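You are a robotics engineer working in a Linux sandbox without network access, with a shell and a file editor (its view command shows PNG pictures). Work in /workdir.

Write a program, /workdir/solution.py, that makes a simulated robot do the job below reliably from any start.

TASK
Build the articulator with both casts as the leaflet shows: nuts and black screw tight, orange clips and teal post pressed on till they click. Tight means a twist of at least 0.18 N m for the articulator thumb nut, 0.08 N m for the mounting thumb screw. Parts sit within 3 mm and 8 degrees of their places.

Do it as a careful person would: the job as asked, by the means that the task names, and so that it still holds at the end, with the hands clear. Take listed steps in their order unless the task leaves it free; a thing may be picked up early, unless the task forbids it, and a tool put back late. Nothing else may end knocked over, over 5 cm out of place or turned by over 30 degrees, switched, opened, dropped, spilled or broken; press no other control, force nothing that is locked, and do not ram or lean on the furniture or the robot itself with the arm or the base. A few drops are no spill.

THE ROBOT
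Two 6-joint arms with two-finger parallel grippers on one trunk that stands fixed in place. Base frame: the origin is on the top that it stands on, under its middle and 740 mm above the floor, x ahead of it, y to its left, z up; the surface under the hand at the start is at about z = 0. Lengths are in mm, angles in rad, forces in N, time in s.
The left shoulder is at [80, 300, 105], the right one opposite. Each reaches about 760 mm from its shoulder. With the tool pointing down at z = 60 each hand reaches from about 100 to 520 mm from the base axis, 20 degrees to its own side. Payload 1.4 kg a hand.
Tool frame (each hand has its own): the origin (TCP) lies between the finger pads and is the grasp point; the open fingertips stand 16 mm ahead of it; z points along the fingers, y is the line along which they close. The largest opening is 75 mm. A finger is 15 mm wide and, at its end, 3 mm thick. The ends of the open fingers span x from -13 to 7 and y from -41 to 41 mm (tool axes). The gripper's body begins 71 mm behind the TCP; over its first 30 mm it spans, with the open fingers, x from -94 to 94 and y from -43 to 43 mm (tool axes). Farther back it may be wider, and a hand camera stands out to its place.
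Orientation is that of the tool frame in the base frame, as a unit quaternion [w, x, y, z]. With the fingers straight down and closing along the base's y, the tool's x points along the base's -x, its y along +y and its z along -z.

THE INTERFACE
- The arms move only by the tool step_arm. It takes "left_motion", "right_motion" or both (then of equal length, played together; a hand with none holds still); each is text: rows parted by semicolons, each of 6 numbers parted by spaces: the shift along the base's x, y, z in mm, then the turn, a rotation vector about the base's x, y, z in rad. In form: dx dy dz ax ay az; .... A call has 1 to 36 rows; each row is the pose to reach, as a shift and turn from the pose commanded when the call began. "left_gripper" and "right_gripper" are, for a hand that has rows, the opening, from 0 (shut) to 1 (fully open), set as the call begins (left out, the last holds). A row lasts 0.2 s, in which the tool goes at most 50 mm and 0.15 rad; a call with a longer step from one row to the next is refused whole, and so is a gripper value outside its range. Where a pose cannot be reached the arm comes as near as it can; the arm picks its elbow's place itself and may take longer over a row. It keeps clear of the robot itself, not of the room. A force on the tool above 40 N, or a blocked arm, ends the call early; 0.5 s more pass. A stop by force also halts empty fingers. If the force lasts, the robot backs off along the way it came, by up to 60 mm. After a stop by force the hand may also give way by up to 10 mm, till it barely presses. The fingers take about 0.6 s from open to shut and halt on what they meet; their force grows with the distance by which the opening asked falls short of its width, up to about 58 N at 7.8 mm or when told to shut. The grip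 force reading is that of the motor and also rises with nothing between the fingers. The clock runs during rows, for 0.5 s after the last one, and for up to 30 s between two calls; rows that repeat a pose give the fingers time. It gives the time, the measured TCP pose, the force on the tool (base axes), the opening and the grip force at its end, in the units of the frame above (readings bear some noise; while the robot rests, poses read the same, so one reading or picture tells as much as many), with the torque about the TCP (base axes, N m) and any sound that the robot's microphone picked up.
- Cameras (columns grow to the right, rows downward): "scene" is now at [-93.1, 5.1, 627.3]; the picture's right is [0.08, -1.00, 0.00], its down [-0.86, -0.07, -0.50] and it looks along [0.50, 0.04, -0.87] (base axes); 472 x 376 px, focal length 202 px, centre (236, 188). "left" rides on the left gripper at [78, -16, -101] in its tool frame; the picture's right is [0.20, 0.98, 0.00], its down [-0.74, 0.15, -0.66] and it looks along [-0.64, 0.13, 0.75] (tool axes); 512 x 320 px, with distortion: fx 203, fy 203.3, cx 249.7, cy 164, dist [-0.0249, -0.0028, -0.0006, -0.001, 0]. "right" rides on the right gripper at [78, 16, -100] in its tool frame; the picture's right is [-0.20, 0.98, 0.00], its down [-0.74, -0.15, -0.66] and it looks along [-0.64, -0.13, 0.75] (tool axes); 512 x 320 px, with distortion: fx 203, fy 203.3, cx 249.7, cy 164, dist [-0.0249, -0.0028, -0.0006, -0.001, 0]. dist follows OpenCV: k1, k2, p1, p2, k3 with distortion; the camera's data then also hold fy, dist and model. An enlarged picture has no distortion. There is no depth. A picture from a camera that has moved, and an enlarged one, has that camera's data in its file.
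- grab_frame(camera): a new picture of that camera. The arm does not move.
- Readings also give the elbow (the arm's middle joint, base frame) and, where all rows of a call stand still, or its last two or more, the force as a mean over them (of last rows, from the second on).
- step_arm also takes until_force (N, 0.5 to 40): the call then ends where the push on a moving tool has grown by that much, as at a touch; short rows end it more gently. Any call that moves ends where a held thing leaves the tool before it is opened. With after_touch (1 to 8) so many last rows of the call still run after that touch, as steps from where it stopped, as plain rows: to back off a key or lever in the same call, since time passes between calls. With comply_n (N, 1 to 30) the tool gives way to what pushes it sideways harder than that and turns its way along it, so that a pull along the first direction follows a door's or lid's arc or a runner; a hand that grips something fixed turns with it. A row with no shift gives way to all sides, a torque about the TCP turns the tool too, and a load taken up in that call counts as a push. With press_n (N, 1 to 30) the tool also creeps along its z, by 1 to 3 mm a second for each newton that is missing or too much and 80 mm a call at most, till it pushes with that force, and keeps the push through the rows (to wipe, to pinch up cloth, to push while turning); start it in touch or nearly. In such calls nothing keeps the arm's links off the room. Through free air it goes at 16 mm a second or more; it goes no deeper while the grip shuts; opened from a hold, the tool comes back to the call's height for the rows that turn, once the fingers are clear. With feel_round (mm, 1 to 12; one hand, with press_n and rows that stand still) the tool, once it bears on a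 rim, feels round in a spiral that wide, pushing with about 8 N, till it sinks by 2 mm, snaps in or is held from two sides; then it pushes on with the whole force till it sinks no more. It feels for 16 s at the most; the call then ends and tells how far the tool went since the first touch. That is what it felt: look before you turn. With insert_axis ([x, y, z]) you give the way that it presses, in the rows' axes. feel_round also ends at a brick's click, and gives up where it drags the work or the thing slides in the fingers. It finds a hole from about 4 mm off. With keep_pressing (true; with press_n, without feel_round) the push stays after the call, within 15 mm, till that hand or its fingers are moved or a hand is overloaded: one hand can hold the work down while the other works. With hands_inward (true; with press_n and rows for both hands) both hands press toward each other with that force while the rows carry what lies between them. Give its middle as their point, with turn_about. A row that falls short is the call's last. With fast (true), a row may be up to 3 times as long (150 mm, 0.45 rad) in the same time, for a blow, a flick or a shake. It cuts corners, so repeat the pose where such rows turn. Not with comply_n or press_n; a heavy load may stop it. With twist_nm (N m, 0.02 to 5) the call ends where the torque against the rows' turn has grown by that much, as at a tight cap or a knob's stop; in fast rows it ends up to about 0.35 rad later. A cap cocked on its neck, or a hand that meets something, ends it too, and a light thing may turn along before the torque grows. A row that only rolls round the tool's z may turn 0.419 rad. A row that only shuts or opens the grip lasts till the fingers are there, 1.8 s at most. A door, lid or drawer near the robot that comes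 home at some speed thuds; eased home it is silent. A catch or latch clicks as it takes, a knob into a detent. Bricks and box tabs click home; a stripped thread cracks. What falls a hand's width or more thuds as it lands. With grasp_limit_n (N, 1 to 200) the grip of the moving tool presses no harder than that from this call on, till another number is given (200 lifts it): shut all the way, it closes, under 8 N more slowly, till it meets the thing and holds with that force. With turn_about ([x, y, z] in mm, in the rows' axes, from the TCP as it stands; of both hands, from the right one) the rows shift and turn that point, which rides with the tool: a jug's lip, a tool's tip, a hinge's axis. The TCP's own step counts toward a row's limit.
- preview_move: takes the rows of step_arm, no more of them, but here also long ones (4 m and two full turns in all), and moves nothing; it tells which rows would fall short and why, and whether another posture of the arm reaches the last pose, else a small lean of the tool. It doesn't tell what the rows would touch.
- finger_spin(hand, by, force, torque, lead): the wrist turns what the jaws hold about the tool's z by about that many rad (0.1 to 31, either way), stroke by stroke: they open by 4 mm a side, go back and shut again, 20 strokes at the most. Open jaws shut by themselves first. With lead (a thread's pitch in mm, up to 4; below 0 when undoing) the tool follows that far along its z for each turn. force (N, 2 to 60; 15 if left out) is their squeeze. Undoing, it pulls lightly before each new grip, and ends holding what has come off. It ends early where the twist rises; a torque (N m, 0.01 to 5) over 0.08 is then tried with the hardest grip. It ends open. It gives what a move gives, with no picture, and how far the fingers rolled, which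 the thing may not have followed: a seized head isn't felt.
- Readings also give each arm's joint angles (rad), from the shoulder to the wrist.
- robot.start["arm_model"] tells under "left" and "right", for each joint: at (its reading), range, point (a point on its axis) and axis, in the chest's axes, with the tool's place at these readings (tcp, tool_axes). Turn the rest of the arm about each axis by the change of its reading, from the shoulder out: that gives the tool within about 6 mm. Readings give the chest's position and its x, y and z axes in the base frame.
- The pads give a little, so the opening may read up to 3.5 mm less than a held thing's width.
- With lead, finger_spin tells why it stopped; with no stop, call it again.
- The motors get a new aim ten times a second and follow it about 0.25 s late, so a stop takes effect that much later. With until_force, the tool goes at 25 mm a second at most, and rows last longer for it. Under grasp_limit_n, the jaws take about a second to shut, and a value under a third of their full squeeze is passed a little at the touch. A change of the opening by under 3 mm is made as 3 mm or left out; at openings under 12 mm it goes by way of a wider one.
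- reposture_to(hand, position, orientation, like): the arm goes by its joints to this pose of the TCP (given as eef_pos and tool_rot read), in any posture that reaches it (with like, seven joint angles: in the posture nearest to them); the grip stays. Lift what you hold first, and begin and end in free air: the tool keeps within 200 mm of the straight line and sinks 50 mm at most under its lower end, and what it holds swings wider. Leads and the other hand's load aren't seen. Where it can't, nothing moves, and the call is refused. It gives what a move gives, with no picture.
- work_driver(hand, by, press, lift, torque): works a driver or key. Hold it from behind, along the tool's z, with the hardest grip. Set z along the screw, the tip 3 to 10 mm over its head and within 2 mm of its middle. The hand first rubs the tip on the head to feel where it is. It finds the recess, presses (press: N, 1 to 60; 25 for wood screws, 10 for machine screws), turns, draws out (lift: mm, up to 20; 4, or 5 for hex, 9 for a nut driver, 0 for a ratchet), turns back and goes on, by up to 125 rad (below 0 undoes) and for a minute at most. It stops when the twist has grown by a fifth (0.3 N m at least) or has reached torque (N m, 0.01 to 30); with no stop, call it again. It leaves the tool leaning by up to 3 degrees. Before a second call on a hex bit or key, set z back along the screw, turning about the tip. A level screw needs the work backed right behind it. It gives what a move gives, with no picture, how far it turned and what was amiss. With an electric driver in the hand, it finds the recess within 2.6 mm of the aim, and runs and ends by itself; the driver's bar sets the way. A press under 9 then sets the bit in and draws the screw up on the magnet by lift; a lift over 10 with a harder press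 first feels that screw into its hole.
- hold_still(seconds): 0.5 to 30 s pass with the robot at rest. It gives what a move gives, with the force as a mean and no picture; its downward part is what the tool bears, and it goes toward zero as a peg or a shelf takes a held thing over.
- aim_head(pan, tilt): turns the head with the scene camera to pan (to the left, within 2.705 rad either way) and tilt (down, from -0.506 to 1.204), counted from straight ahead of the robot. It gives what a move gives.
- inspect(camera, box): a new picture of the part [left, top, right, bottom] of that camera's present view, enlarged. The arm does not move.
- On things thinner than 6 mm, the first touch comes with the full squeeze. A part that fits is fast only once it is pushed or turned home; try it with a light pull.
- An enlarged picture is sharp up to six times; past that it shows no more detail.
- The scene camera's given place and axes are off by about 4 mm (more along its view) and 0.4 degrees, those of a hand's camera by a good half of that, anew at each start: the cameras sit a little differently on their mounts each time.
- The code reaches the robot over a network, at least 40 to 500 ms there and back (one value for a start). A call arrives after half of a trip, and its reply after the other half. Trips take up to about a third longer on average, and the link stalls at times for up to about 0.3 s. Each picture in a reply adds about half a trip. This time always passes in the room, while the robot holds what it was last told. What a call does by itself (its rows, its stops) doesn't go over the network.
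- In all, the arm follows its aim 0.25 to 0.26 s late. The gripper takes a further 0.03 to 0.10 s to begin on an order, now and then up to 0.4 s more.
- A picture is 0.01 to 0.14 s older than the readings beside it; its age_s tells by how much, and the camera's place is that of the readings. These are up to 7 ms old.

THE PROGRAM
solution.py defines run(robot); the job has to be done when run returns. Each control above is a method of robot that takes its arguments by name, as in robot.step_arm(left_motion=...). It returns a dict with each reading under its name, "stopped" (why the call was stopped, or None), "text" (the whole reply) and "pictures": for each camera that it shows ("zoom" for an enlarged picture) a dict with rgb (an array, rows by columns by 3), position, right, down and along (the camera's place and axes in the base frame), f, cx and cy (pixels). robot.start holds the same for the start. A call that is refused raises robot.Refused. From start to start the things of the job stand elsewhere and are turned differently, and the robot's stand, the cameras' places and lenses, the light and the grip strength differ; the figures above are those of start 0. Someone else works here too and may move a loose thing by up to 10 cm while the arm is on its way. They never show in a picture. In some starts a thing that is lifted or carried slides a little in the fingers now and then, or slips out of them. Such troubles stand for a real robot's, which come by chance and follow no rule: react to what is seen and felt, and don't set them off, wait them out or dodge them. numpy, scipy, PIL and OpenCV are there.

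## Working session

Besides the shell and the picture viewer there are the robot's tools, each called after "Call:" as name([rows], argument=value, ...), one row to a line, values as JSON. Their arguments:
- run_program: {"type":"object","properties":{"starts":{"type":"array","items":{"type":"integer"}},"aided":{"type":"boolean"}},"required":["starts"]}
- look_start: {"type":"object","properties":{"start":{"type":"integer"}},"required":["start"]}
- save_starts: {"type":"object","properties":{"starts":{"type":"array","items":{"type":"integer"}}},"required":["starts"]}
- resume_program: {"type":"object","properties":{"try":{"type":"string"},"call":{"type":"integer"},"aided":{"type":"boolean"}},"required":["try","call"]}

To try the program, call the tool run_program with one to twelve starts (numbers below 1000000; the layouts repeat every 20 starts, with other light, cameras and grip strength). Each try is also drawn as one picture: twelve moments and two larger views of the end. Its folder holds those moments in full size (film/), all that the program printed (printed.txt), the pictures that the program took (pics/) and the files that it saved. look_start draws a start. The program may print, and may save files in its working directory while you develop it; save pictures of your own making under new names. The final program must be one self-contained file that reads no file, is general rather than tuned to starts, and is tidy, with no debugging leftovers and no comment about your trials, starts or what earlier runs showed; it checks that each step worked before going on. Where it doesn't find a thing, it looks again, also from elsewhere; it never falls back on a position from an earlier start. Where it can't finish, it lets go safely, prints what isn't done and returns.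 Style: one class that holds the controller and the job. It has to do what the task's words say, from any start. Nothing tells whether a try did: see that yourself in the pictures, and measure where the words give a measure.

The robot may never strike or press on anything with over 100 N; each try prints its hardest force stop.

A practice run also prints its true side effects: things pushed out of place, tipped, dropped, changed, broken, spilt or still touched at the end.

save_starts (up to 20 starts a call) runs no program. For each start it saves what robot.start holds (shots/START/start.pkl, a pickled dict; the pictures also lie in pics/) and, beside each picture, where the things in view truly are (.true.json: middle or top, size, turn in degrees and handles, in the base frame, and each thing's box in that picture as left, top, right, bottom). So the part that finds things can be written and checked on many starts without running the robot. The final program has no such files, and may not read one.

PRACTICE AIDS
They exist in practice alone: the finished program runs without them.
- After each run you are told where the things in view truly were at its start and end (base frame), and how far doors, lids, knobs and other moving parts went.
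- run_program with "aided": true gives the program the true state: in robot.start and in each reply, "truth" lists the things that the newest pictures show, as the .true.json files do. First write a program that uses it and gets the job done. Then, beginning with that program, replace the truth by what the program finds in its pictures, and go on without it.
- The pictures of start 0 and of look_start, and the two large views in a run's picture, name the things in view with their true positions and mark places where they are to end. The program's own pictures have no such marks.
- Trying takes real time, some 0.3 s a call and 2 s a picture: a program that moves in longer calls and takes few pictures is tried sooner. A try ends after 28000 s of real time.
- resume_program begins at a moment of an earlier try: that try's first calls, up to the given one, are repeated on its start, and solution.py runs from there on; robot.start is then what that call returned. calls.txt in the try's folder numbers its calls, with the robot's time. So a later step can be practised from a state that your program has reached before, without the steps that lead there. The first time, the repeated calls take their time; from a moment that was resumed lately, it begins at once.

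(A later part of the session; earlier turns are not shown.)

```bash
cd /workdir && sed -n 1,420p solution.py
```

```text
"""Builds the dental articulator with both casts, in the order of its leaflet.

Every thing is modelled as a few convex solids. One Kalman filter holds the poses of all things together
with the errors of both arms and of the cameras, and is corrected by fitting the models' outlines to the
edges in each picture. Lengths are in mm and angles in rad, unless a name or comment says degrees.
"""
from itertools import product
from types import SimpleNamespace as Record

import cv2
import numpy as np
from scipy.ndimage import uniform_filter

DEG = np.pi / 180


# ---------------------------------------------------------------------------------------------- poses

def turn(vector):
    return cv2.Rodrigues(np.array(vector, float))[0]


def rotvec(rotation):
    return cv2.Rodrigues(np.ascontiguousarray(rotation[:3, :3]))[0].ravel()


def pose(shift=(0, 0, 0), rotation=np.eye(3)):
    result = np.eye(4)
    result[:3, :3], result[:3, 3] = rotation, shift
    return result


def twist(six):
    return pose(six[:3], turn(six[3:]))


def flat(x, y, z, yaw=0.0):
    return twist([x, y, z, 0, 0, yaw])


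def up(height):
    return pose((0, 0, height))


def inverse(frame):
    return pose(-frame[:3, :3].T @ frame[:3, 3], frame[:3, :3].T)


def apply(frame, points):
    return np.asarray(points) @ frame[:3, :3].T + frame[:3, 3]


def skew(v):
    return np.array([[0, -v[2], v[1]], [v[2], 0, -v[0]], [-v[1], v[0], 0]])


def cross(a, b):
    return a[..., [1, 2, 0]] * b[..., [2, 0, 1]] - a[..., [2, 0, 1]] * b[..., [1, 2, 0]]


def adjoint(frame):
    """Carries a twist (shift, turn) from a frame's own axes into those of its parent."""
    result = np.zeros((6, 6))
    result[:3, :3] = result[3:, 3:] = frame[:3, :3]
    result[:3, 3:] = skew(frame[:3, 3]) @ frame[:3, :3]
    return result


def norm(a):
    return np.linalg.norm(a, axis=-1)


def unit(a):
    return a / (norm(a)[..., None] + 1e-12)


def heading(frame):
    return np.arctan2(frame[1, 0], frame[0, 0])


def lean(frame):
    return np.arccos(np.clip(frame[2, 2], -1, 1))


def all_round(count, spins):
    """Rotations that point z in so many directions spread evenly over the sphere, each with some spins about z."""
    return np.array([turn([0, 0, 2.4 * k]) @ turn([0, np.arccos(height), 0]) @ turn([0, 0, spin])
                     for k, height in enumerate(np.linspace(1, -1, count)) for spin in spins])


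def pointing_down(yaw, tilt):
    """Tool orientation with the fingers down, tilted toward the direction yaw, closing across it."""
    return turn([0, 0, yaw]) @ turn([0, -tilt, 0]) @ np.diag([-1.0, 1.0, -1.0])


def raised(tool, height):
    """A tool pose drawn back by so much, as nearly straight up as the gap between the fingers allows."""
    return pose(height * unit([0, 0, 1] - tool[2, 1] * tool[:3, 1])) @ tool


# ---------------------------------------------------------------------------------------------- solids

def circle(radius, centre=(0, 0), corners=40):
    angles = (np.arange(corners) + 0.5) * 2 * np.pi / corners
    return centre + radius * np.c_[np.cos(angles), np.sin(angles)]


def mirrored(*half):
    return np.array(list(half) + [(x, -y) for x, y in half[::-1] if y], float)


def box(length, width, centre=(0, 0)):
    return mirrored((length / 2, width / 2), (-length / 2, width / 2)) + centre


def inset(polygon, depth):
    side = unit(np.roll(polygon, -1, 0) - polygon)
    after = np.c_[side[:, 1], -side[:, 0]]
    before = np.roll(after, 1, 0)
    return polygon - depth * (after + before) / (1 + (after * before).sum(1))[:, None]


def rounded(polygon, radius):
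    core = inset(polygon, radius)
    side = np.roll(core, -1, 0) - core
    after = np.arctan2(-side[:, 0], side[:, 1])
    before = np.roll(after, 1)
    angles = before[:, None] + np.linspace(0, 1, 4) * ((after - before) % (2 * np.pi))[:, None]
    return (core[:, None] + radius * np.dstack([np.cos(angles), np.sin(angles)])).reshape(-1, 2)


def loft(rings, frame=np.eye(4), seen=True, joined=None):
    """A convex solid through rings (polygon, height). It hides what is behind it; its outline is looked
    for in pictures if seen, apart from the rim of a joined end (0: bottom, 1: top)."""
    grid = apply(frame, [np.c_[polygon, np.full(len(polygon), z)] for polygon, z in rings])
    levels, corners = grid.shape[:2]
    following = np.roll(grid, -1, 1)
    walls = cross(following[1:] - grid[:-1], grid[1:] - following[:-1]).reshape(-1, 3)
    normals = unit(np.vstack([walls, -frame[:3, 2], frame[:3, 2]]))
    vertices = grid.reshape(-1, 3)
    vertex = np.arange(levels * corners).reshape(levels, corners)
    wall, cap = vertex[:-1], len(walls)
    edges = np.vstack([
        np.c_[vertex.ravel(), np.roll(vertex, -1, 1).ravel(),
              np.r_[np.full(corners, cap), wall.ravel()], np.r_[wall.ravel(), np.full(corners, cap + 1)]],
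        np.c_[wall.ravel(), vertex[1:].ravel(), wall.ravel(), np.roll(wall, 1, 1).ravel()]])
    along = [np.linspace(vertices[a], vertices[b], 1 + int(norm(vertices[a] - vertices[b]) / 5), False)
             for a, b in edges[:, :2]]
    points = np.vstack(along)
    points = points[np.unique(np.round(points / 2.5), axis=0, return_index=True)[1]]
    if joined is not None:
        edges = edges[(edges[:, 2:] != cap + joined).all(1)]
    return Record(vertices=vertices, normals=normals, offsets=(vertices @ normals.T).max(0), edges=edges,
                  points=points, solid=True, seen=seen)


def prism(polygon, bottom, top, lower_bevel=0.0, upper_bevel=0.0, **options):
    rings = [(inset(polygon, lower_bevel), bottom)] if lower_bevel else []
    rings += [(polygon, bottom + lower_bevel), (polygon, top - upper_bevel)]
    rings += [(inset(polygon, upper_bevel), top)] if upper_bevel else []
    return loft(rings, **options)


def peg(centre, radius, bottom, shoulder, top, tip_radius):
    profile = [(radius, bottom), (radius, shoulder), (tip_radius, top)]
    return loft([(circle(r, centre, 20), z) for r, z in profile], joined=0)


def mark(polygon, height):
    """An outline, such as the rim of a hole, on the underside if height is 0 and else on an upward face."""
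    index = np.arange(len(polygon))
    return Record(vertices=np.c_[polygon, np.full(len(polygon), height)], offsets=np.array([height]),
                  normals=np.array([[0, 0, 1.0 if height else -1.0]]), points=np.zeros((0, 3)),
                  edges=np.c_[index, np.roll(index, -1), 0 * index, 0 * index], solid=False, seen=True)


def shape(*solids):
    """A body of solids. The first is its main one, whose middle counts as the body's."""
    points, main = np.vstack([solid.points for solid in solids]), solids[0].vertices
    middle = (main.min(0) + main.max(0)) / 2
    return Record(solids=solids, points=points, low=points.min(0), high=points.max(0), middle=middle,
                  size=np.ptp(main, axis=0), radius=norm(points - middle).max())


def resting(body, rotation):
    """The pose in which a body so turned touches a floor, with its middle over the origin."""
    return pose(np.r_[-rotation[:2] @ body.middle, -(body.points @ rotation[2]).min()], rotation)


def depth_outside(body, points):
    """How far the nearest of some points, given in the body's frame, lies outside it; 50 at most."""
    near = points[((points > body.low - 25) & (points < body.high + 25)).all(1)]
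    if not len(near):
        return 50.0
    return min((near @ s.normals.T - s.offsets).max(1).min() for s in body.solids if s.solid)


def gap(first, first_pose, second, second_pose):
    relative = inverse(first_pose) @ second_pose
    middle = apply(relative, (second.low + second.high) / 2)
    if norm(middle - np.clip(middle, first.low, first.high)) > norm(second.high - second.low) / 2 + 25:
        return 50.0
    return min(depth_outside(first, apply(relative, second.points)),
               depth_outside(second, apply(inverse(relative), first.points)))


def gripper_shape(opening, camera):
    """Fingers, sliders, body and camera of a hand, in its tool frame."""
    sections = [(-52.0, 5.7, -65.2, 3.6, 23.8, 19.6), (-12.8, 5.2, -29.9, 0.7, 7.6, 2.5),
                (14.0, 4.9, -7.0, 0.0, 2.85, 3.25)]
    solids = []
    for side in (1, -1):
        rings = []
        for z, front, back, inner, front_outer, back_outer in sections:
            ring = np.array([(front, inner), (front, front_outer), (back, back_outer), (back, inner)])
            rings.append((((ring + [0, opening / 2]) * [1, side])[::side], z))
        solids += [loft(rings[:2], seen=False), loft(rings[1:], joined=0),
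                   prism(box(101, 30, (-43.5, side * (opening / 2 + 13))), -76, -53, seen=False)]
    return shape(*solids, prism(box(104, 90, (-43, 0)), -135, -66, seen=False),
                 prism(box(30, 30), -30, -2, frame=camera, seen=False))


def outmost(gripper):
    """A gripper's corners in its tool frame, with the soft fingertips, and how much each may hang lower than
    thought."""
    corners = np.vstack([solid.vertices for solid in gripper.solids])
    corners[corners[:, 2] > 13, 2] = 16
    return corners, 0.035 * (16 - corners[:, 2])


def link_shape(length, radius):
    return shape(prism(circle(radius, corners=8), -radius / 2, length + radius / 2, seen=False))


# ---------------------------------------------------------------------------------------------- pictures

def project(view, points):
    """Pixels of points that are given in the camera's frame."""
    depth = np.maximum(points[..., 2], 1e-3)
    x, y = points[..., 0] / depth, points[..., 1] / depth
    if view.distortion is not None:
        k1, k2, p1, p2 = view.distortion[:4]
        r = np.minimum(x * x + y * y, 3.0)
        radial = 1 + k1 * r + k2 * r * r
        x, y = (x * radial + 2 * p1 * x * y + p2 * (r + 2 * x * x),
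                y * radial + 2 * p2 * x * y + p1 * (r + 2 * y * y))
    return np.stack([x, y], -1) * view.focal + view.centre


def in_view(view, points, pixels):
    return ((points[..., 2] > 20) & (norm(points[..., :2]) < 1.7 * points[..., 2])
            & (pixels > 3).all(-1) & (pixels < view.size - 4).all(-1))


def sample(image, pixels):
    listed = pixels.reshape(-1, 2).astype(np.float32)
    padded = np.vstack([listed, np.zeros((1000 - len(listed) % 1000, 2), np.float32)]).reshape(-1, 1000, 2)
    values = cv2.remap(image, padded, None, cv2.INTER_LINEAR, borderMode=cv2.BORDER_REPLICATE)
    return values.reshape((-1,) + image.shape[2:])[:len(listed)].reshape(pixels.shape[:-1] + image.shape[2:])


def make_view(picture, camera):
    rgb = np.asarray(picture["rgb"], np.float32)
    return Record(camera=camera, rgb=rgb, size=np.array(rgb.shape[1::-1]), distortion=picture.get("dist"),
                  focal=np.array([picture["f"], picture.get("fy", picture["f"])]),
                  centre=np.array([picture["cx"], picture["cy"]]) - 0.5,
                  image=cv2.GaussianBlur(22 * np.sqrt(rgb + 10), (0, 0), 0.6), gradients={}, hits={})


def camera_pose(picture):
    u, _, vt = np.linalg.svd(np.c_[picture["right"], picture["down"], picture["along"]])
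    return pose(picture["position"], u @ vt)


def hidden(points, bodies):
    """Which points (camera frame) lie behind one of the bodies, each a shape and its pose there."""
    result = np.zeros(len(points), bool)
    reach = norm(points)
    for body, frame in bodies:
        middle = apply(frame, (body.low + body.high) / 2)
        near = norm(cross(points, middle)) < reach * norm(body.high - body.low) / 2
        back = inverse(frame)
        for solid in body.solids:
            index = np.flatnonzero(near & ~result)
            if not solid.solid or not len(index):
                continue
            rate = points[index] @ back[:3, :3].T @ solid.normals.T
            crossing = (solid.offsets - 0.05 - solid.normals @ back[:3, 3]) / np.where(rate, rate, 1e-9)
            enters = np.where(rate < 0, crossing, 0).max(1)
            leaves = np.where(rate >= 0, crossing, 1).min(1)
            result[index[(enters > 0) & (enters < leaves) & (enters < 0.999)]] = True
    return result


def outline(view, body, frame, spacing):
    """Points (camera frame) along a body's outline, with the outward normal of each in the picture."""
    eye = inverse(frame)[:3, 3]
    rows = [np.zeros((0, 9))]
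    for solid in body.solids:
        if not solid.seen:
            continue
        facing = (solid.normals @ eye > solid.offsets)[solid.edges[:, 2:]]
        edges = solid.edges[facing[:, 0] != facing[:, 1] if solid.solid else facing[:, 0]]
        vertices = apply(frame, solid.vertices)
        a, b = vertices[edges[:, 0]], vertices[edges[:, 1]]
        apparent = norm(cross(unit(a + b), b - a)) / np.maximum(np.maximum(a[:, 2], b[:, 2]), 60)
        ends = np.r_[0, np.cumsum(apparent * view.focal[0] / spacing)]
        places = np.arange(0.5, ends[-1])
        k = np.searchsorted(ends, places) - 1
        points = a[k] + ((places - ends[k]) / np.diff(ends)[k])[:, None] * (b - a)[k]
        rows.append(np.c_[points, unit(b - a)[k], unit(points - vertices.mean(0))])
    points, along, outward = np.split(np.vstack(rows), 3, 1)
    pixels = project(view, points)
    normals = unit(project(view, points + 0.01 * along) - pixels)[:, ::-1] * [1, -1]
    normals *= np.where(((project(view, points + 0.01 * outward) - pixels) * normals).sum(1) < 0, -1, 1)[:, None]
    keep = in_view(view, points, pixels)
    return points[keep], normals[keep]


def find_edges(view, pixels, normals, reach):
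    """Offset along its normal from each pixel to the likeliest edge within its reach, and its strength."""
    span = np.ceil(reach.max()) + 1.5
    steps = np.arange(-span, span + 0.1, 0.5)
    line = pixels[:, None] + steps[:, None] * normals[:, None]
    beside = 1.2 * normals[:, None, ::-1] * [1, -1]
    colours = sample(view.image, np.stack([line - beside, line, line + beside])).mean(0)
    strength, steps = norm(colours[:, 4:] - colours[:, :-4]), steps[3:-3]
    left, middle, right = strength[:, :-2], strength[:, 1:-1], strength[:, 2:]
    distance = np.abs(steps) / reach[:, None]
    merit = np.sqrt(middle) * np.exp(-0.8 * distance ** 2) * (middle >= left) * (middle > right) * (distance <= 1)
    best = np.arange(len(pixels)), merit.argmax(1)
    bend = np.minimum(left[best] - 2 * middle[best] + right[best], -1e-6)
    offsets = steps[best[1]] + np.clip(0.25 * (left[best] - right[best]) / bend, -0.25, 0.25)
    return offsets, middle[best] * (merit[best] > 0)


def edge_score(view, pixels, normals, blur):
    """From 0 to 1: how well outlines (last two axes of pixels) lie on edges that run the same way."""
    if blur not in view.gradients:
        smooth = cv2.GaussianBlur(view.image, (0, 0), blur)
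        gx, gy = (cv2.Sobel(smooth, cv2.CV_32F, *order) * blur / 8 for order in ((1, 0), (0, 1)))
        view.gradients[blur] = np.dstack([(gx * gx).sum(2), (gx * gy).sum(2), (gy * gy).sum(2)])
    weights = np.c_[normals[:, 0] ** 2, 2 * normals[:, 0] * normals[:, 1], normals[:, 1] ** 2]
    strength = np.sqrt(np.maximum((sample(view.gradients[blur], pixels) * weights).sum(-1), 0))
    inside = (pixels > 0).all(-1) & (pixels < view.size).all(-1)
    return np.where(inside, strength / (strength + 10), 0.25).mean(-1)


def support(hits, things, unseen=0.0):
    """The share of some things' outlines that a fit found on edges."""
    flags = np.concatenate([hits.get(thing.name, []) for thing in things])
    return flags.mean() if len(flags) >= 14 else unseen


def blueness(rgb):
    return np.log(rgb[..., 2] + 12) - np.log(rgb[..., 0] + 12)


def tints(rgb, reference):
    """Colours as red against green, blue against green and lightness, all relative to a reference."""
    ratio = np.log(rgb + 12) - np.log(reference + 12)
    return np.stack([ratio[..., 0] - ratio[..., 1], ratio[..., 2] - ratio[..., 1], ratio.mean(-1)], -1)


# ---------------------------------------------------------------------------------------------- the kit

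def kind(name, *solids, **facts):
    """A kind of part. Its frame is at its foot; x points to the articulator's back when it is built in.

    symmetry  how many turns about z look alike; 0 for a round part
    rest      height of its foot over the mat where it lies ready
    rough     how far its true outline may lie from the model's
    colour    middle and spread of its tint, relative to the mat's
    grips     (direction in degrees, x, y, width) of each way to take it; direction None means any
    spare     more such ways, with their heights, for a part that is hard to get at
    tips      height of the fingertips over its foot when it is held
    squeeze   grip force in N
    tilt      the best tilt of the hand, in degrees
    entry     how far over its seat it first meets what guides it
    span      distance from its axis of the features that must meet
    proud     how far over its place it stays until it is screwed down or pressed on
    torque    the twist in N m to tighten it with, well over what it needs
    clicks    whether it is pressed on
    on_arm    whether it goes onto or through the upper arm, which has some play
    stands    whether it can be stood on its foot
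    """
    usual = dict(symmetry=1, rest=0.0, rough=0.1, spare=[], squeeze=30, tilt=15, span=0.0, proud=0.0,
                 torque=0.0, clicks=False, on_arm=False, stands=True)
    return Record(name=name, shape=shape(*solids), **{**usual, **facts})


BOTH = (1, -1)
CAST = mirrored((25, 20), (20, 27), (8, 29.5), (-19, 22), (-29, 0))
TEETH = mirrored((17, 26), (0, 24), (-14, 17), (-23, 5))
KEY = mirrored((9.5, 12), (-9.5, 4.7))
CAST_GRIPS = [(0, 8, 0, 59), (180, 8, 0, 59), (90, -2, 0, 54), (-90, -2, 0, 54),
              (60, -1, -8, 58), (-120, -1, -8, 58), (-60, -1, 8, 58), (120, -1, 8, 58)]
GREY = ((0.15, -0.11, 0.25), (0.08, 0.07, 0.48))
WOOD = ((0.35, -0.39, 0.1), (0.06, 0.08, 0.4))
WHITE = ((0.19, -0.17, 0.45), (0.08, 0.07, 0.42))

MAT = kind("mat", prism(rounded(box(239.9, 959.6), 3), -5, 0, 0, 2.1), symmetry=2, rough=0.5,
           colour=((0, 0, -0.1), (0.08, 0.07, 0.35)))
BASE = kind(
    "base", prism(rounded(mirrored((95.8, 77.8), (51.7, 77.8), (-81.8, 23.9)), 7.7), 0, 13.9, 2.5, 0.8),
    *(peg((74, 60 * s), 4, 13.9, 103.8, 105, 2.8) for s in BOTH),
    *(peg((0, 18 * s), 3.05, 13.9, 16.2, 21, 1.5) for s in BOTH), peg((-62, 0), 4.1, 13.9, 14.4, 21, 2.5),
    colour=((0.13, -0.1, -0.4), (0.07, 0.07, 0.28)), rough=0.15)
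HOLDER = kind("holder", prism(box(75.6, 31.3), 0, 21.4), symmetry=2, rough=0.4,
              colour=((0.05, -0.05, -0.8), (0.09, 0.09, 0.48)))
SLEEVE = kind(
    "sleeve", prism(circle(9.56), 0, 62, 0.67, 0.67), mark(circle(4.43), 62), mark(circle(4.43), 0),
    symmetry=0, colour=GREY, grips=[(None, 0, 0, 19)], tips=36, entry=91)
BRIDGE = kind(
    "bridge", prism(rounded(box(150, 24), 5.7), 0, 12, 0.55, 0.55),
    *(mark(circle(4.47, (60 * s, 0)), z) for s in BOTH for z in (0, 12)),
    *(loft([(box(8.1, 6.1, (20 * s, 7.5 * t)), 12), (box(8.1, 6.1, (20 * s, 7.5 * t)), 33),
            (box(5.7, 2.2, (20 * s, 8.3 * t)), 36)], joined=0) for s in BOTH for t in BOTH),
    symmetry=2, colour=GREY, grips=[(d, x, 0, 24) for d in (0, 180) for x in (0, 10, -10)],
    spare=[(d, x, 0, 24, 6) for d in (0, 180) for x in (40, -40)], tips=1.5, squeeze=45, entry=29, span=60)
```

```bash
cd /workdir && sed -n 420,860p solution.py
```

```text
    spare=[(d, x, 0, 24, 6) for d in (0, 180) for x in (40, -40)], tips=1.5, squeeze=45, entry=29, span=60)
NUT = kind(
    "thumb nut", prism(circle(13.8), 5.1, 15, 0.1, 1.1), prism(circle(9.2), 0, 5.1, 0.3, joined=1),
    mark(circle(4.3), 15), mark(circle(4.3), 0),
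    symmetry=0, rough=0.2, colour=((0.31, -0.64, -0.2), (0.13, 0.22, 0.45)),
    grips=[(None, 0, 0, 27.6)], tips=3, entry=9.5, proud=7.5, torque=0.3)
LOWER_PLATE = kind(
    "lower plate", prism(circle(27.95, corners=60), 0, 10, 0.1, 1),
    *(mark(circle(3.32, (0, 18 * s)), 10) for s in BOTH), prism(KEY, 10, 15, 0, 1.3, seen=False),
    mark(inset(KEY, 1.3), 15), colour=((-0.32, 0.33, -0.1), (0.16, 0.14, 0.35)),
    grips=[(None, 0, 0, 56)], tips=1.5, entry=7, span=18)
TABLE = kind(
    "pin table", prism(circle(16), 0, 13.9, 0.9, 0.8), mark(circle(5.2), 0),
    symmetry=0, rough=0.2, colour=WHITE, grips=[(None, 0, 0, 32)], tips=2, entry=7)
LOWER_CAST = kind(
    "lower cast", prism(CAST, 0, 16.1, 0.9, 0.8), prism(TEETH, 16.1, 28, seen=False),
    colour=((0.25, -0.52, 0.15), (0.09, 0.14, 0.42)), grips=CAST_GRIPS, tips=3, entry=5, span=12)
WAX = kind(
    "wax bite", prism(rounded(mirrored((16.8, 28.5), (-3, 27.2), (-17.6, 19.9), (-25.3, 8.1)), 4.3), 0, 9, 0.7),
    rough=0.25, colour=((0.88, 0.38, 0), (0.35, 0.22, 0.5)), tips=1.5, squeeze=6, entry=5, span=20,
    grips=[(0, 8, 0, 56), (180, 8, 0, 56), (90, -4, 0, 42), (-90, -4, 0, 42)])
UPPER_CAST = kind(
    "upper cast", prism(CAST, 12.3, 28.2, 0.4, 0.7), prism(TEETH, 0, 12.3, seen=False),
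    prism(KEY, 28.2, 33, 0, 1.3, seen=False), colour=WHITE, grips=CAST_GRIPS, tips=13, entry=5, span=20)
UPPER_PLATE = kind(
    "upper plate", prism(circle(27.97, corners=60), 0, 12.4, 0.15, 1.5), mark(circle(6.3), 12.4),
    mark(mirrored((-13, 6.2), (-25.4, 0)), 12.4), colour=((-0.55, -0.53, -0.17), (0.27, 0.17, 0.35)),
    grips=[(None, 0, 0, 56)], tips=2, entry=5, span=12)
ARM = kind(
    "upper arm", prism(rounded(box(155, 30.5, (1.5, 0)), 3.9), 0, 8, 0.45, 0.45),
    prism(circle(3.35, corners=20), -30.1, 30.1, 0.5, 0.5, frame=twist([74.6, 0, 4, 90 * DEG, 0, 0])),
    peg((40, 0), 3.5, 8, 13.5, 15.7, 2.2),
    *(mark(rim, z) for rim in (circle(4.8), circle(5.3, (-62, 0))) for z in (0, 8)),
    rest=7, rough=0.15, colour=GREY, grips=[(0, 4, 0, 30.5), (180, 4, 0, 30.5)],
    spare=[(d, x, 0, 30.5, 4) for d in (0, 180) for x in (35, -30)], tips=1, squeeze=50, entry=20, span=74)
CLIP = kind(
    "clip", prism(rounded(box(27.9, 15.05), 2.9), 0, 13.1, 0.75, 0.75), mark(box(22.5, 9.5), 0),
    symmetry=2, colour=((0.62, -0.8, -0.1), (0.17, 0.32, 0.48)), grips=[(0, 0, 0, 15), (180, 0, 0, 15)],
    tips=2.5, squeeze=200, tilt=10, entry=6.5, span=10, proud=1.3, clicks=True)
POST = kind(
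    "post", prism(circle(7.44), 0, 28, 0.35, 2.1), mark(circle(4.7), 0),
    symmetry=0, colour=((-0.72, -0.13, -0.35), (0.32, 0.13, 0.45)), grips=[(None, 0, 0, 15)],
    tips=10, squeeze=200, tilt=10, entry=7.5, proud=0.7, clicks=True, on_arm=True)
PIN = kind(
    "incisal pin", prism(circle(7.45), 80, 96, 0.1, 1.5),
    loft([(circle(radius, corners=20), z) for radius, z in ((0.9, 0), (3.5, 4.5), (3.5, 80))], joined=1),
    symmetry=0, colour=((1.05, -0.28, -0.35), (0.32, 0.22, 0.45)), grips=[(None, 0, 0, 15)],
    spare=[(None, 0, 0, 7, z) for z in (55, 25)], tips=80, squeeze=45, entry=75, on_arm=True, stands=False)
SCREW = kind(
    "thumb screw", prism(circle(13.2), 14.4, 26, 0.9, 0.9), prism(circle(3, corners=20), 0, 14.4, 1, joined=1),
    symmetry=0, rest=10.5, rough=0.2, colour=((0.17, -0.15, -0.8), (0.08, 0.07, 0.42)),
    grips=[(None, 0, 0, 26.4)], tips=18, entry=6, proud=6, torque=0.2, on_arm=True, stands=False)

# The leaflet's order: each part with its place on the base as x, y, z and a turn in degrees.
LEAFLET = [
    (SLEEVE, 74, -60, 14, 0), (SLEEVE, 74, 60, 14, 0), (BRIDGE, 74, 0, 76, 90),
    (NUT, 74, 60, 88, 0), (NUT, 74, -60, 88, 0), (LOWER_PLATE, 0, 0, 14, 0), (TABLE, -62, 0, 14, 0),
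    (LOWER_CAST, -2, 0, 24, 0), (WAX, -0.5, 0, 48.2, 0), (UPPER_CAST, -2, 0, 53.4, 0), (UPPER_PLATE, 0, 0, 81.4, 0),
    (ARM, 0, 0, 94, 0), (CLIP, 74, -20, 105.2, 0), (CLIP, 74, 20, 105.2, 0),
    (POST, 40, 0, 102, 0), (PIN, -62, 0, 26.5, 0), (SCREW, 0, 0, 90.5, 0)]


# ---------------------------------------------------------------------------------------------- the robot

JOINTS = [0, 1, 3, 4, 5, 6]                                    # the real ones among the seven that are read
LINK_WEIGHTS = 9.81e-3 * np.array([0, 1.47, 0.98, 0.47, 0.4, 0.7])     # N m for each mm of lever
SAG = DEG * np.array([0, 0.055, 0.12, 0.5, 1.0, 0])           # bending behind the encoders, for each N m
PLAY = DEG * np.array([0.12, 0.07, 0.07, 0.12, 0.12, 0.12])   # what a joint's reading is off by, anew each move
STICKING = np.array([7, 11, 10, 12, 10, 8]) / 1000            # a joint's way back that undoes its friction
STIFFNESS = np.array([80, 80, 80, 10, 10, 10])                 # of the joints, in N m for each rad
LINKS = [link_shape(60, 50), link_shape(264, 42), link_shape(252, 38), link_shape(110, 45)]
FOOT, MAST = shape(prism(box(72, 200), -64, -10)), link_shape(600, 40)
PARKED = link_shape(300, 62)                                   # what an arm that is turned away takes up
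WIDEST = 75.0
MAT_TOP = 8.0


def arm_links(points):
    """Column, upper arm, forearm and wrist as shapes with their poses, from the points of the joints."""
    ends = [(points[0] - [0, 0, 30], points[0]), points[1:3], points[2:4], points[[3, 5]]]
    turns = [cross(np.array([0, 0, 1.0]), unit(b - a)) for a, b in ends]
    return [(link, pose(a, turn(unit(axis) * np.arctan2(norm(axis), unit(b - a)[2]))))
            for link, (a, b), axis in zip(LINKS, ends, turns)]


class Builder:
    """The controller and the job."""

    def __init__(self, robot):
        self.robot = robot
        self.random = np.random.default_rng(0)
        self.state, self.spread = np.zeros(0), np.zeros((0, 0))
        self.hands = [self.new_hand(side) for side in ("left", "right")]
        self.head = self.new_frame("scene", None, np.eye(4), [4, 4, 8], [0.4] * 3)
        self.mat, self.base, self.holder = (self.new_thing(k, k.name) for k in (MAT, BASE, HOLDER))
        self.parts = [self.new_thing(step[0], f"{step[0].name} ({n + 1})") for n, step in enumerate(LEAFLET)]
        for part, (_, x, y, z, degrees) in zip(self.parts, LEAFLET):
            part.place, part.proud = flat(x, y, z, degrees * DEG), part.kind.proud
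        self.upper_arm = next(part for part in self.parts if part.kind is ARM)
        self.things = [self.mat, self.base, self.holder] + self.parts
        self.mat_colours, self.trestles, self.balked = {}, [], []
        self.done, self.clicked = 0, False
        self.read(robot.start)

    # ------------------------------------------------------------------ what is known, and how well

    def new_slot(self, deviations, values=0.0):
        first = len(self.state)
        self.state = np.r_[self.state, values + np.zeros(6)]
        self.spread = np.pad(self.spread, (0, 6))
        self.spread[first:, first:] = np.diag(np.square(deviations))
        return slice(first, first + 6)

    def new_frame(self, name, parent, anchor, shift=(0, 0, 0), degrees=(0, 0, 0)):
        slot = self.new_slot(np.r_[shift, DEG * np.array(degrees)])
        return Record(name=name, parent=parent, anchor=anchor, slot=slot)

    def new_thing(self, its_kind, name):
        thing = self.new_frame(name, None, None)
        thing.kind, thing.known, thing.fallen = its_kind, False, False
        return thing

    def new_hand(self, side):
        start = self.robot.start
        model = start["arm_model"][side]
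        points = np.array(model["point"])[JOINTS]
        u, _, vt = np.linalg.svd(np.transpose(model["tool_axes"]))
        low, high = np.array(model["range"])[JOINTS].T
        hand = Record(
            name=side, zero=np.array(model["at"])[JOINTS], low=low + 0.04, high=high - 0.04,
            points=points - points[0], axes=unit(np.array(model["axis"])[JOINTS]),
            tool=pose(model["tcp"] - points[0], u @ vt), held=None, grip=None, shapes={}, lag=np.zeros(6),
            foot=self.new_frame("foot", None, pose(points[0] + start["chest position"]), [5] * 3, [1.2] * 3),
            offset=self.new_slot([3 * DEG] * 6), sag=self.new_slot(0.5 * SAG, SAG), play=self.new_slot(PLAY))
        hand.joints = hand.aim = np.array(start[side + "_joint angles"])[JOINTS]
        read_pose = hand.foot.anchor @ self.kinematics(hand, hand.joints)[0]
        mount = inverse(read_pose) @ camera_pose(start["pictures"][side])
        hand.camera = self.new_frame(side, hand, mount, [2.5] * 3, [0.4] * 3)
        return hand

    def forget(self, slot, deviations):
        self.state[slot] = self.spread[slot] = self.spread[:, slot] = 0
        self.spread[slot, slot] = np.diag(np.square(deviations))

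    def loosen(self, frame, shift, degrees, axes=np.eye(4)):
        """Allows for a frame having moved by about so much, along and about axes given in the frame."""
        carry = adjoint(axes) * np.r_[shift, DEG * np.array(degrees)]
        self.spread[frame.slot, frame.slot] += carry @ carry.T

    def jostle(self, part, across, down, degrees):
        """Allows for a part having slid on what it lies on, and having turned about the vertical."""
        level = pose(part.kind.shape.middle, self.where(part)[:3, :3].T)
        self.loosen(part, (across, across, down), (3 * down, 3 * down, degrees), level)

    def assume(self, thing, where, shift, degrees):
        thing.parent, thing.anchor, thing.known = None, where, True
        self.forget(thing.slot, np.r_[shift, DEG * np.array(degrees)])

    def lose(self, part, fallen):
        """Notes that a part has to be looked for again, and whether it may then lie anyhow."""
        self.assume(part, self.where(part), (0, 0, 0), (0, 0, 0))
        part.known, part.fallen = False, part.fallen or fallen

    def attach(self, thing, parent):
        """From now on the thing rides with the parent (None: with nothing), where it is now."""
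        (where, its_rates), (parent_pose, parent_rates) = self.locate(thing), self.locate(parent)
        change = np.eye(len(self.state))
        change[thing.slot] = adjoint(inverse(where)) @ (its_rates - parent_rates)
        self.spread = change @ self.spread @ change.T
        self.state[thing.slot] = 0
        thing.parent, thing.anchor = parent, inverse(parent_pose) @ where

    def expect(self, thing, relative, shift, degrees):
        """Takes in that a thing lies at about this pose in its parent's frame."""
        miss = inverse(thing.anchor @ twist(self.state[thing.slot])) @ relative
        noise = np.diag(np.square(np.r_[shift, DEG * np.array(degrees)]))
        gain = self.spread[:, thing.slot] @ np.linalg.inv(self.spread[thing.slot, thing.slot] + noise)
        self.state += gain @ np.r_[miss[:3, 3], rotvec(miss)]
        self.spread -= gain @ self.spread[thing.slot]

    @staticmethod
    def kinematics(hand, joints):
        """The tool's pose and the joints' points and axes for a perfect arm, in its foot's frame."""
        frame, points, axes = np.eye(4), [], []
        for point, axis, angle in zip(hand.points, hand.axes, joints - hand.zero):
            points.append(apply(frame, point))
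            axes.append(frame[:3, :3] @ axis)
            rotation = turn(axis * angle)
            frame = frame @ pose(point - rotation @ point, rotation)
        return frame @ hand.tool, np.array(points), np.array(axes)

    def posture(self, hand, joints):
        """The true arm at these readings: tool pose, joint points, joint screws and gravity's torques."""
        tool, points, axes = self.kinematics(hand, joints)
        centres = np.vstack([points[0], (points[1:4] + points[2:5]) / 2, points[5], apply(tool, [-44, 0, -85])])
        levers = np.array([LINK_WEIGHTS[j:] @ (centres[j:] - points[j]) for j in range(6)])
        torques = (cross(levers, np.array([0, 0, -1.0])) * axes).sum(1)
        bent = joints + self.state[hand.offset] + self.state[hand.sag] * torques
        tool, points, axes = self.kinematics(hand, bent)
        foot = hand.foot.anchor @ twist(self.state[hand.foot.slot])
        points, axes = apply(foot, points), axes @ foot[:3, :3].T
        return foot @ tool, points, np.c_[cross(points, axes), axes].T, torques

    def joints(self, hand):
        return hand.joints + self.state[hand.play]

    def locate(self, frame):
        """The pose of a frame or a hand's tool, and the twist (base axes) that each state entry gives it."""
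        if frame is None:
            return np.eye(4), np.zeros((6, len(self.state)))
        if frame in self.hands:
            where, _, screws, torques = self.posture(frame, self.joints(frame))
            rates = self.locate(frame.foot)[1]
            rates[:, frame.offset] = rates[:, frame.play] = screws
            rates[:, frame.sag] = screws * torques
            return where, rates
        where, rates = self.locate(frame.parent)
        where = where @ frame.anchor @ twist(self.state[frame.slot])
        rates[:, frame.slot] += adjoint(where)
        return where, rates

    def where(self, frame):
        if frame is None:
            return np.eye(4)
        if frame in self.hands:
            return self.posture(frame, self.joints(frame))[0]
        return self.where(frame.parent) @ frame.anchor @ twist(self.state[frame.slot])

    def relative(self, frame, to):
        """As locate, but in another frame's axes."""
        (where, rates), (other, other_rates) = self.locate(frame), self.locate(to)
        return inverse(other) @ where, adjoint(inverse(other)) @ (rates - other_rates)

    def read(self, reply):
        for hand in self.hands:
            joints = np.array(reply[hand.name + "_joint angles"])[JOINTS]
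            if (joints != hand.joints).any():
                self.forget(hand.play, PLAY)
                self.spread[hand.offset, hand.offset] += np.diag(np.abs(joints - hand.joints)) * (0.04 * DEG) ** 2
            hand.joints, hand.width = joints, reply[hand.name + "_gripper_width"]
            hand.torque, hand.squeeze = reply[hand.name + "_ft_torque"], reply[hand.name + "_grip_force"]
            hand.body = self.gripper(hand, hand.width)

    @staticmethod
    def gripper(hand, opening):
        opening = round(float(np.clip(opening, 0.5, WIDEST + 1)), 1)
        if opening not in hand.shapes:
            hand.shapes[opening] = gripper_shape(opening, hand.camera.anchor)
        return hand.shapes[opening]

    def call(self, control, **arguments):
        reply = getattr(self.robot, control)(**arguments)
        if "left_joint angles" in reply:
            self.read(reply)
        self.clicked |= any(sound in str(reply.get("heard")) for sound in ("snap", "click"))
        return reply

    # ------------------------------------------------------------------ fitting the models to a picture

    def shown(self):
        return [t for t in self.things if t.known and (t.parent is not self.base or self.base.known)]

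    def family(self, thing):
        return [thing] + [t for t in self.things if t.parent is thing]

    def bodies(self, view, without=()):
        """All that may hide something in this view, as shapes with their poses in the camera's frame."""
        found = [(t.kind.shape, self.where(t)) for t in self.shown() if t is not self.mat and t not in without]
        for hand in self.hands:
            found += [(hand.body, self.where(hand))] + arm_links(self.posture(hand, self.joints(hand))[1])
        back = inverse(self.where(view.camera))
        return [(body, back @ where) for body, where in found]

    def outlines(self, view, things, spacing=4, fingers=False):
        """The visible outline of each thing, and if asked of the empty fingers before a hand's camera."""
        wanted = [(t, t.kind.shape, t.kind.rough) for t in things]
        hand = view.camera.parent
        if fingers and hand and not hand.held and hand.width > 25:
            wanted.append((hand, hand.body, 0.25))
        found = []
        for frame, body, rough in wanted:
            where, rates = self.relative(frame, view.camera)
            points, normals = outline(view, body, where, spacing)
            found.append(Record(frame=frame, points=points, normals=normals, rates=rates, rough=rough))
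        visible = ~hidden(np.vstack([line.points for line in found]), self.bodies(view))
        for line in found:
            keep, visible = np.split(visible, [len(line.points)])
            line.points, line.normals = line.points[keep], line.normals[keep]
        return [line for line in found if len(line.points) > 3]

    def climb(self, sights, tries, finest=0.3):
        """Searches six standard normal values for those that put some outlines best on edges, to so many pixels.
        Each sight has a view, points and normals in it, and the twists that the six values give the points.
        Returns the values and their score."""
        def pixels(sight):
            six = draws @ sight.twists.T
            return project(sight.view, sight.points + six[:, None, :3] + cross(six[:, None, 3:], sight.points))

        draws = self.random.normal(size=(tries, 6))
        draws[0] = 0
        extent = np.median([np.median(norm(moved - moved[0])) for moved in map(pixels, sights)])
        step = 0.4
        while True:
            blur = 4 if extent * step > 7 else 2 if extent * step > 2.5 else 1
            scores = np.average([edge_score(s.view, pixels(s), s.normals, blur) for s in sights], 0,
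                                [len(s.points) for s in sights]) - 0.001 * (draws ** 2).sum(1)
            best = np.argsort(-scores)[:tries // 30]
            if extent * step < finest:
                return draws[best[0]], scores[best[0]]
            draws = np.vstack([draws[best], np.repeat(draws[best], 29, 0)
                               + step * self.random.normal(size=(29 * len(best), 6))])
            step *= 0.55

    def snap(self, view, things, rates, tries=600):
        """Searches the twists that the state's doubt allows for the one that puts the things' outlines best
        on edges, and moves the state there. Rates tells what twist the state gives them. Returns the score."""
        lines = self.outlines(view, things)
        if not lines:
            return 0.0
        every = 1 + sum(len(line.points) for line in lines) // 220
        values, vectors = np.linalg.eigh(rates @ self.spread @ rates.T)
        scale = np.sqrt(np.maximum(values, 1e-12))
        sight = Record(view=view, points=np.vstack([line.points for line in lines])[::every], twists=vectors * scale,
                       normals=np.vstack([line.normals for line in lines])[::every])
        draw, score = self.climb([sight], tries)
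        self.state += self.spread @ rates.T @ vectors @ (draw / scale)
        return score

    def measure(self, view, things, share, origin):
        """Each outline's offsets to the edges found near it, as linear equations in the state less origin.

        Three more unknowns for each outline take up what lighting and blur do to all its points alike."""
        lines = self.outlines(view, things, fingers=self.mat in things)
        for line in lines:
            points, pixels = line.points, project(view, line.points)
            slopes = np.stack([((project(view, points + 0.01 * axis) - pixels) * line.normals).sum(1)
                               for axis in np.eye(3)], 1) / 0.01
            rows = np.c_[slopes, cross(points, slopes)]
            line.noise = np.hypot(0.3, line.rough * norm(slopes))
            doubt = np.sqrt(np.abs(((rows @ (line.rates @ self.spread @ line.rates.T)) * rows).sum(1)))
            line.reach = 1.2 + 2.5 * line.noise + share * np.minimum(2.5 * doubt, 4 + view.focal[0] / 100)
            line.offsets, strength = find_edges(view, pixels, line.normals, line.reach)
            line.valid = strength > 9
            line.target = line.offsets + rows @ (line.rates @ (self.state - origin))
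            line.rows = np.c_[rows, line.noise[:, None] * np.c_[np.full(len(rows), 0.5), 0.35 * line.normals]]
            line.misses = line.offsets
        return lines

    def fit(self, view, things, origin):
        """One Kalman step from the state origin, begun at the present state. Returns, for each thing's name,
        which points of its outline then lie on edges."""
        size = len(self.state)
        for share in (1, 0.5, 0.2, 0):
            lines = self.measure(view, things, share, origin)
            for _ in range(4):
                information, pull, solved = np.zeros((size, size)), np.zeros(size), []
                for line in lines:
                    weights = line.valid / line.noise ** 2 / (1 + len(line.noise) / 60)
                    weights = weights / (1 + (line.misses / (0.35 * line.reach)) ** 2) ** 2
                    normal = (line.rows.T * weights) @ np.c_[line.rows, line.target]
                    extra = np.linalg.solve(normal[6:, 6:9] + np.eye(3), normal[6:])
                    reduced = normal[:6] - normal[:6, 6:9] @ extra
                    information += line.rates.T @ reduced[:, :6] @ line.rates
                    pull += line.rates.T @ reduced[:, 9]
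                    solved.append(extra)
                posterior = np.linalg.solve(np.eye(size) + self.spread @ information, self.spread)
                self.state = origin + posterior @ pull
                for line, extra in zip(lines, solved):
                    six = line.rates @ (self.state - origin)
                    line.misses = line.target - line.rows @ np.r_[six, extra[:, 9] - extra[:, :6] @ six]
        self.spread = (posterior + posterior.T) / 2
        return {line.frame.name: line.valid & (np.abs(line.misses) < 2.2 * line.noise) for line in lines}

    def take_in(self, view):
        """Corrects the state with a picture, unless it makes no sense. A part that doesn't fit is searched for
        close by; failing that it is left out, and is unknown if the bare mat shows in its place."""
        origin, prior, things = self.state.copy(), self.spread.copy(), self.shown()
        held = next((t for t in things if t.parent in self.hands), None)
        rates = self.relative(self.mat, view.camera)[1]
        unsure, shifted = np.trace(rates[3:] @ prior @ rates[3:].T) > (0.8 * DEG) ** 2, []
        while True:
            self.state, self.spread = origin.copy(), prior.copy()
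            still = [t for t in things if t is not held]
            if unsure:
                self.snap(view, still, rates, 6000)
            for part in (t for t in shifted if t in things):
                if part is held:
                    self.loosen(held, (4, 0.5, 4), (2, 8, 2), inverse(held.anchor) @ up(8))
                else:
                    self.loosen(part, (1.2, 1.2, 0.2), (0, 0, 1.2))
                self.snap(view, [part], self.relative(part, view.camera)[1], 1500 if part is held else 300)
            view.hits.update(self.fit(view, things, origin))
            shares = [support(view.hits, [t]) for t in still if support(view.hits, [t], None) is not None]
            if unsure and (len(shares) < 3 or np.median(shares) < 0.65):
                self.state, self.spread, view.hits = origin, prior, {}
                return False
            poor = [t for t in things[1:] if support(view.hits, [t], 1) < (0.6 if t in shifted else 0.5)]
            if held in things and held not in poor + shifted:
                change = (self.state - origin)[held.slot]
                poor += [held] * bool(change @ np.linalg.pinv(prior[held.slot, held.slot]) @ change > 16)
            if not poor:
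                return True
            for thing in poor:
                if (thing.parent is not None or thing is self.base) and thing not in shifted:
                    shifted.append(thing)
                else:
                    thing.known = thing.parent is not None or not self.bare(view, thing)
                    things.remove(thing)

    def refit(self, view, thing, shift, degrees):
        """Searches for a thing round where it was thought to be. Tells whether it was found there."""
        state, spread, family = self.state.copy(), self.spread.copy(), self.family(thing)
        self.loosen(thing, shift, degrees, up(thing.kind.shape.high[2] / 2))
        self.snap(view, family, self.relative(thing, view.camera)[1], 4000)
        view.hits.update(self.fit(view, family, state))
        if support(view.hits, family) > 0.72:
            return True
        self.state, self.spread = state, spread
        return False

    # ------------------------------------------------------------------ finding things

    def mat_colour(self, view):
        """The mat's colour as this camera sees it."""
        spots = self.random.uniform(-1, 1, (4000, 3)) * [110, 470, 0]
        spots = apply(self.relative(self.mat, view.camera)[0], spots)
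        pixels = project(view, spots)
        free = in_view(view, spots, pixels) & ~hidden(spots, self.bodies(view))
        if free.sum() > 100:
            colours = sample(view.rgb, pixels[free])
            ranked = colours[np.argsort(blueness(colours))]
            self.mat_colours[view.camera.name] = np.median(ranked[len(ranked) // 2:-len(ranked) // 5], 0)
        return self.mat_colours.get(view.camera.name, self.mat_colours.get("scene"))

    def coloured(self, view, colour):
        middle, spread = colour
        colours = tints(cv2.GaussianBlur(view.rgb, (0, 0), 0.8), self.mat_colour(view))
        return np.float32((np.abs(colours - middle) < spread).all(-1))

    def bare(self, view, thing):
        """Whether most of the thing's place is in sight and shows the mat."""
```

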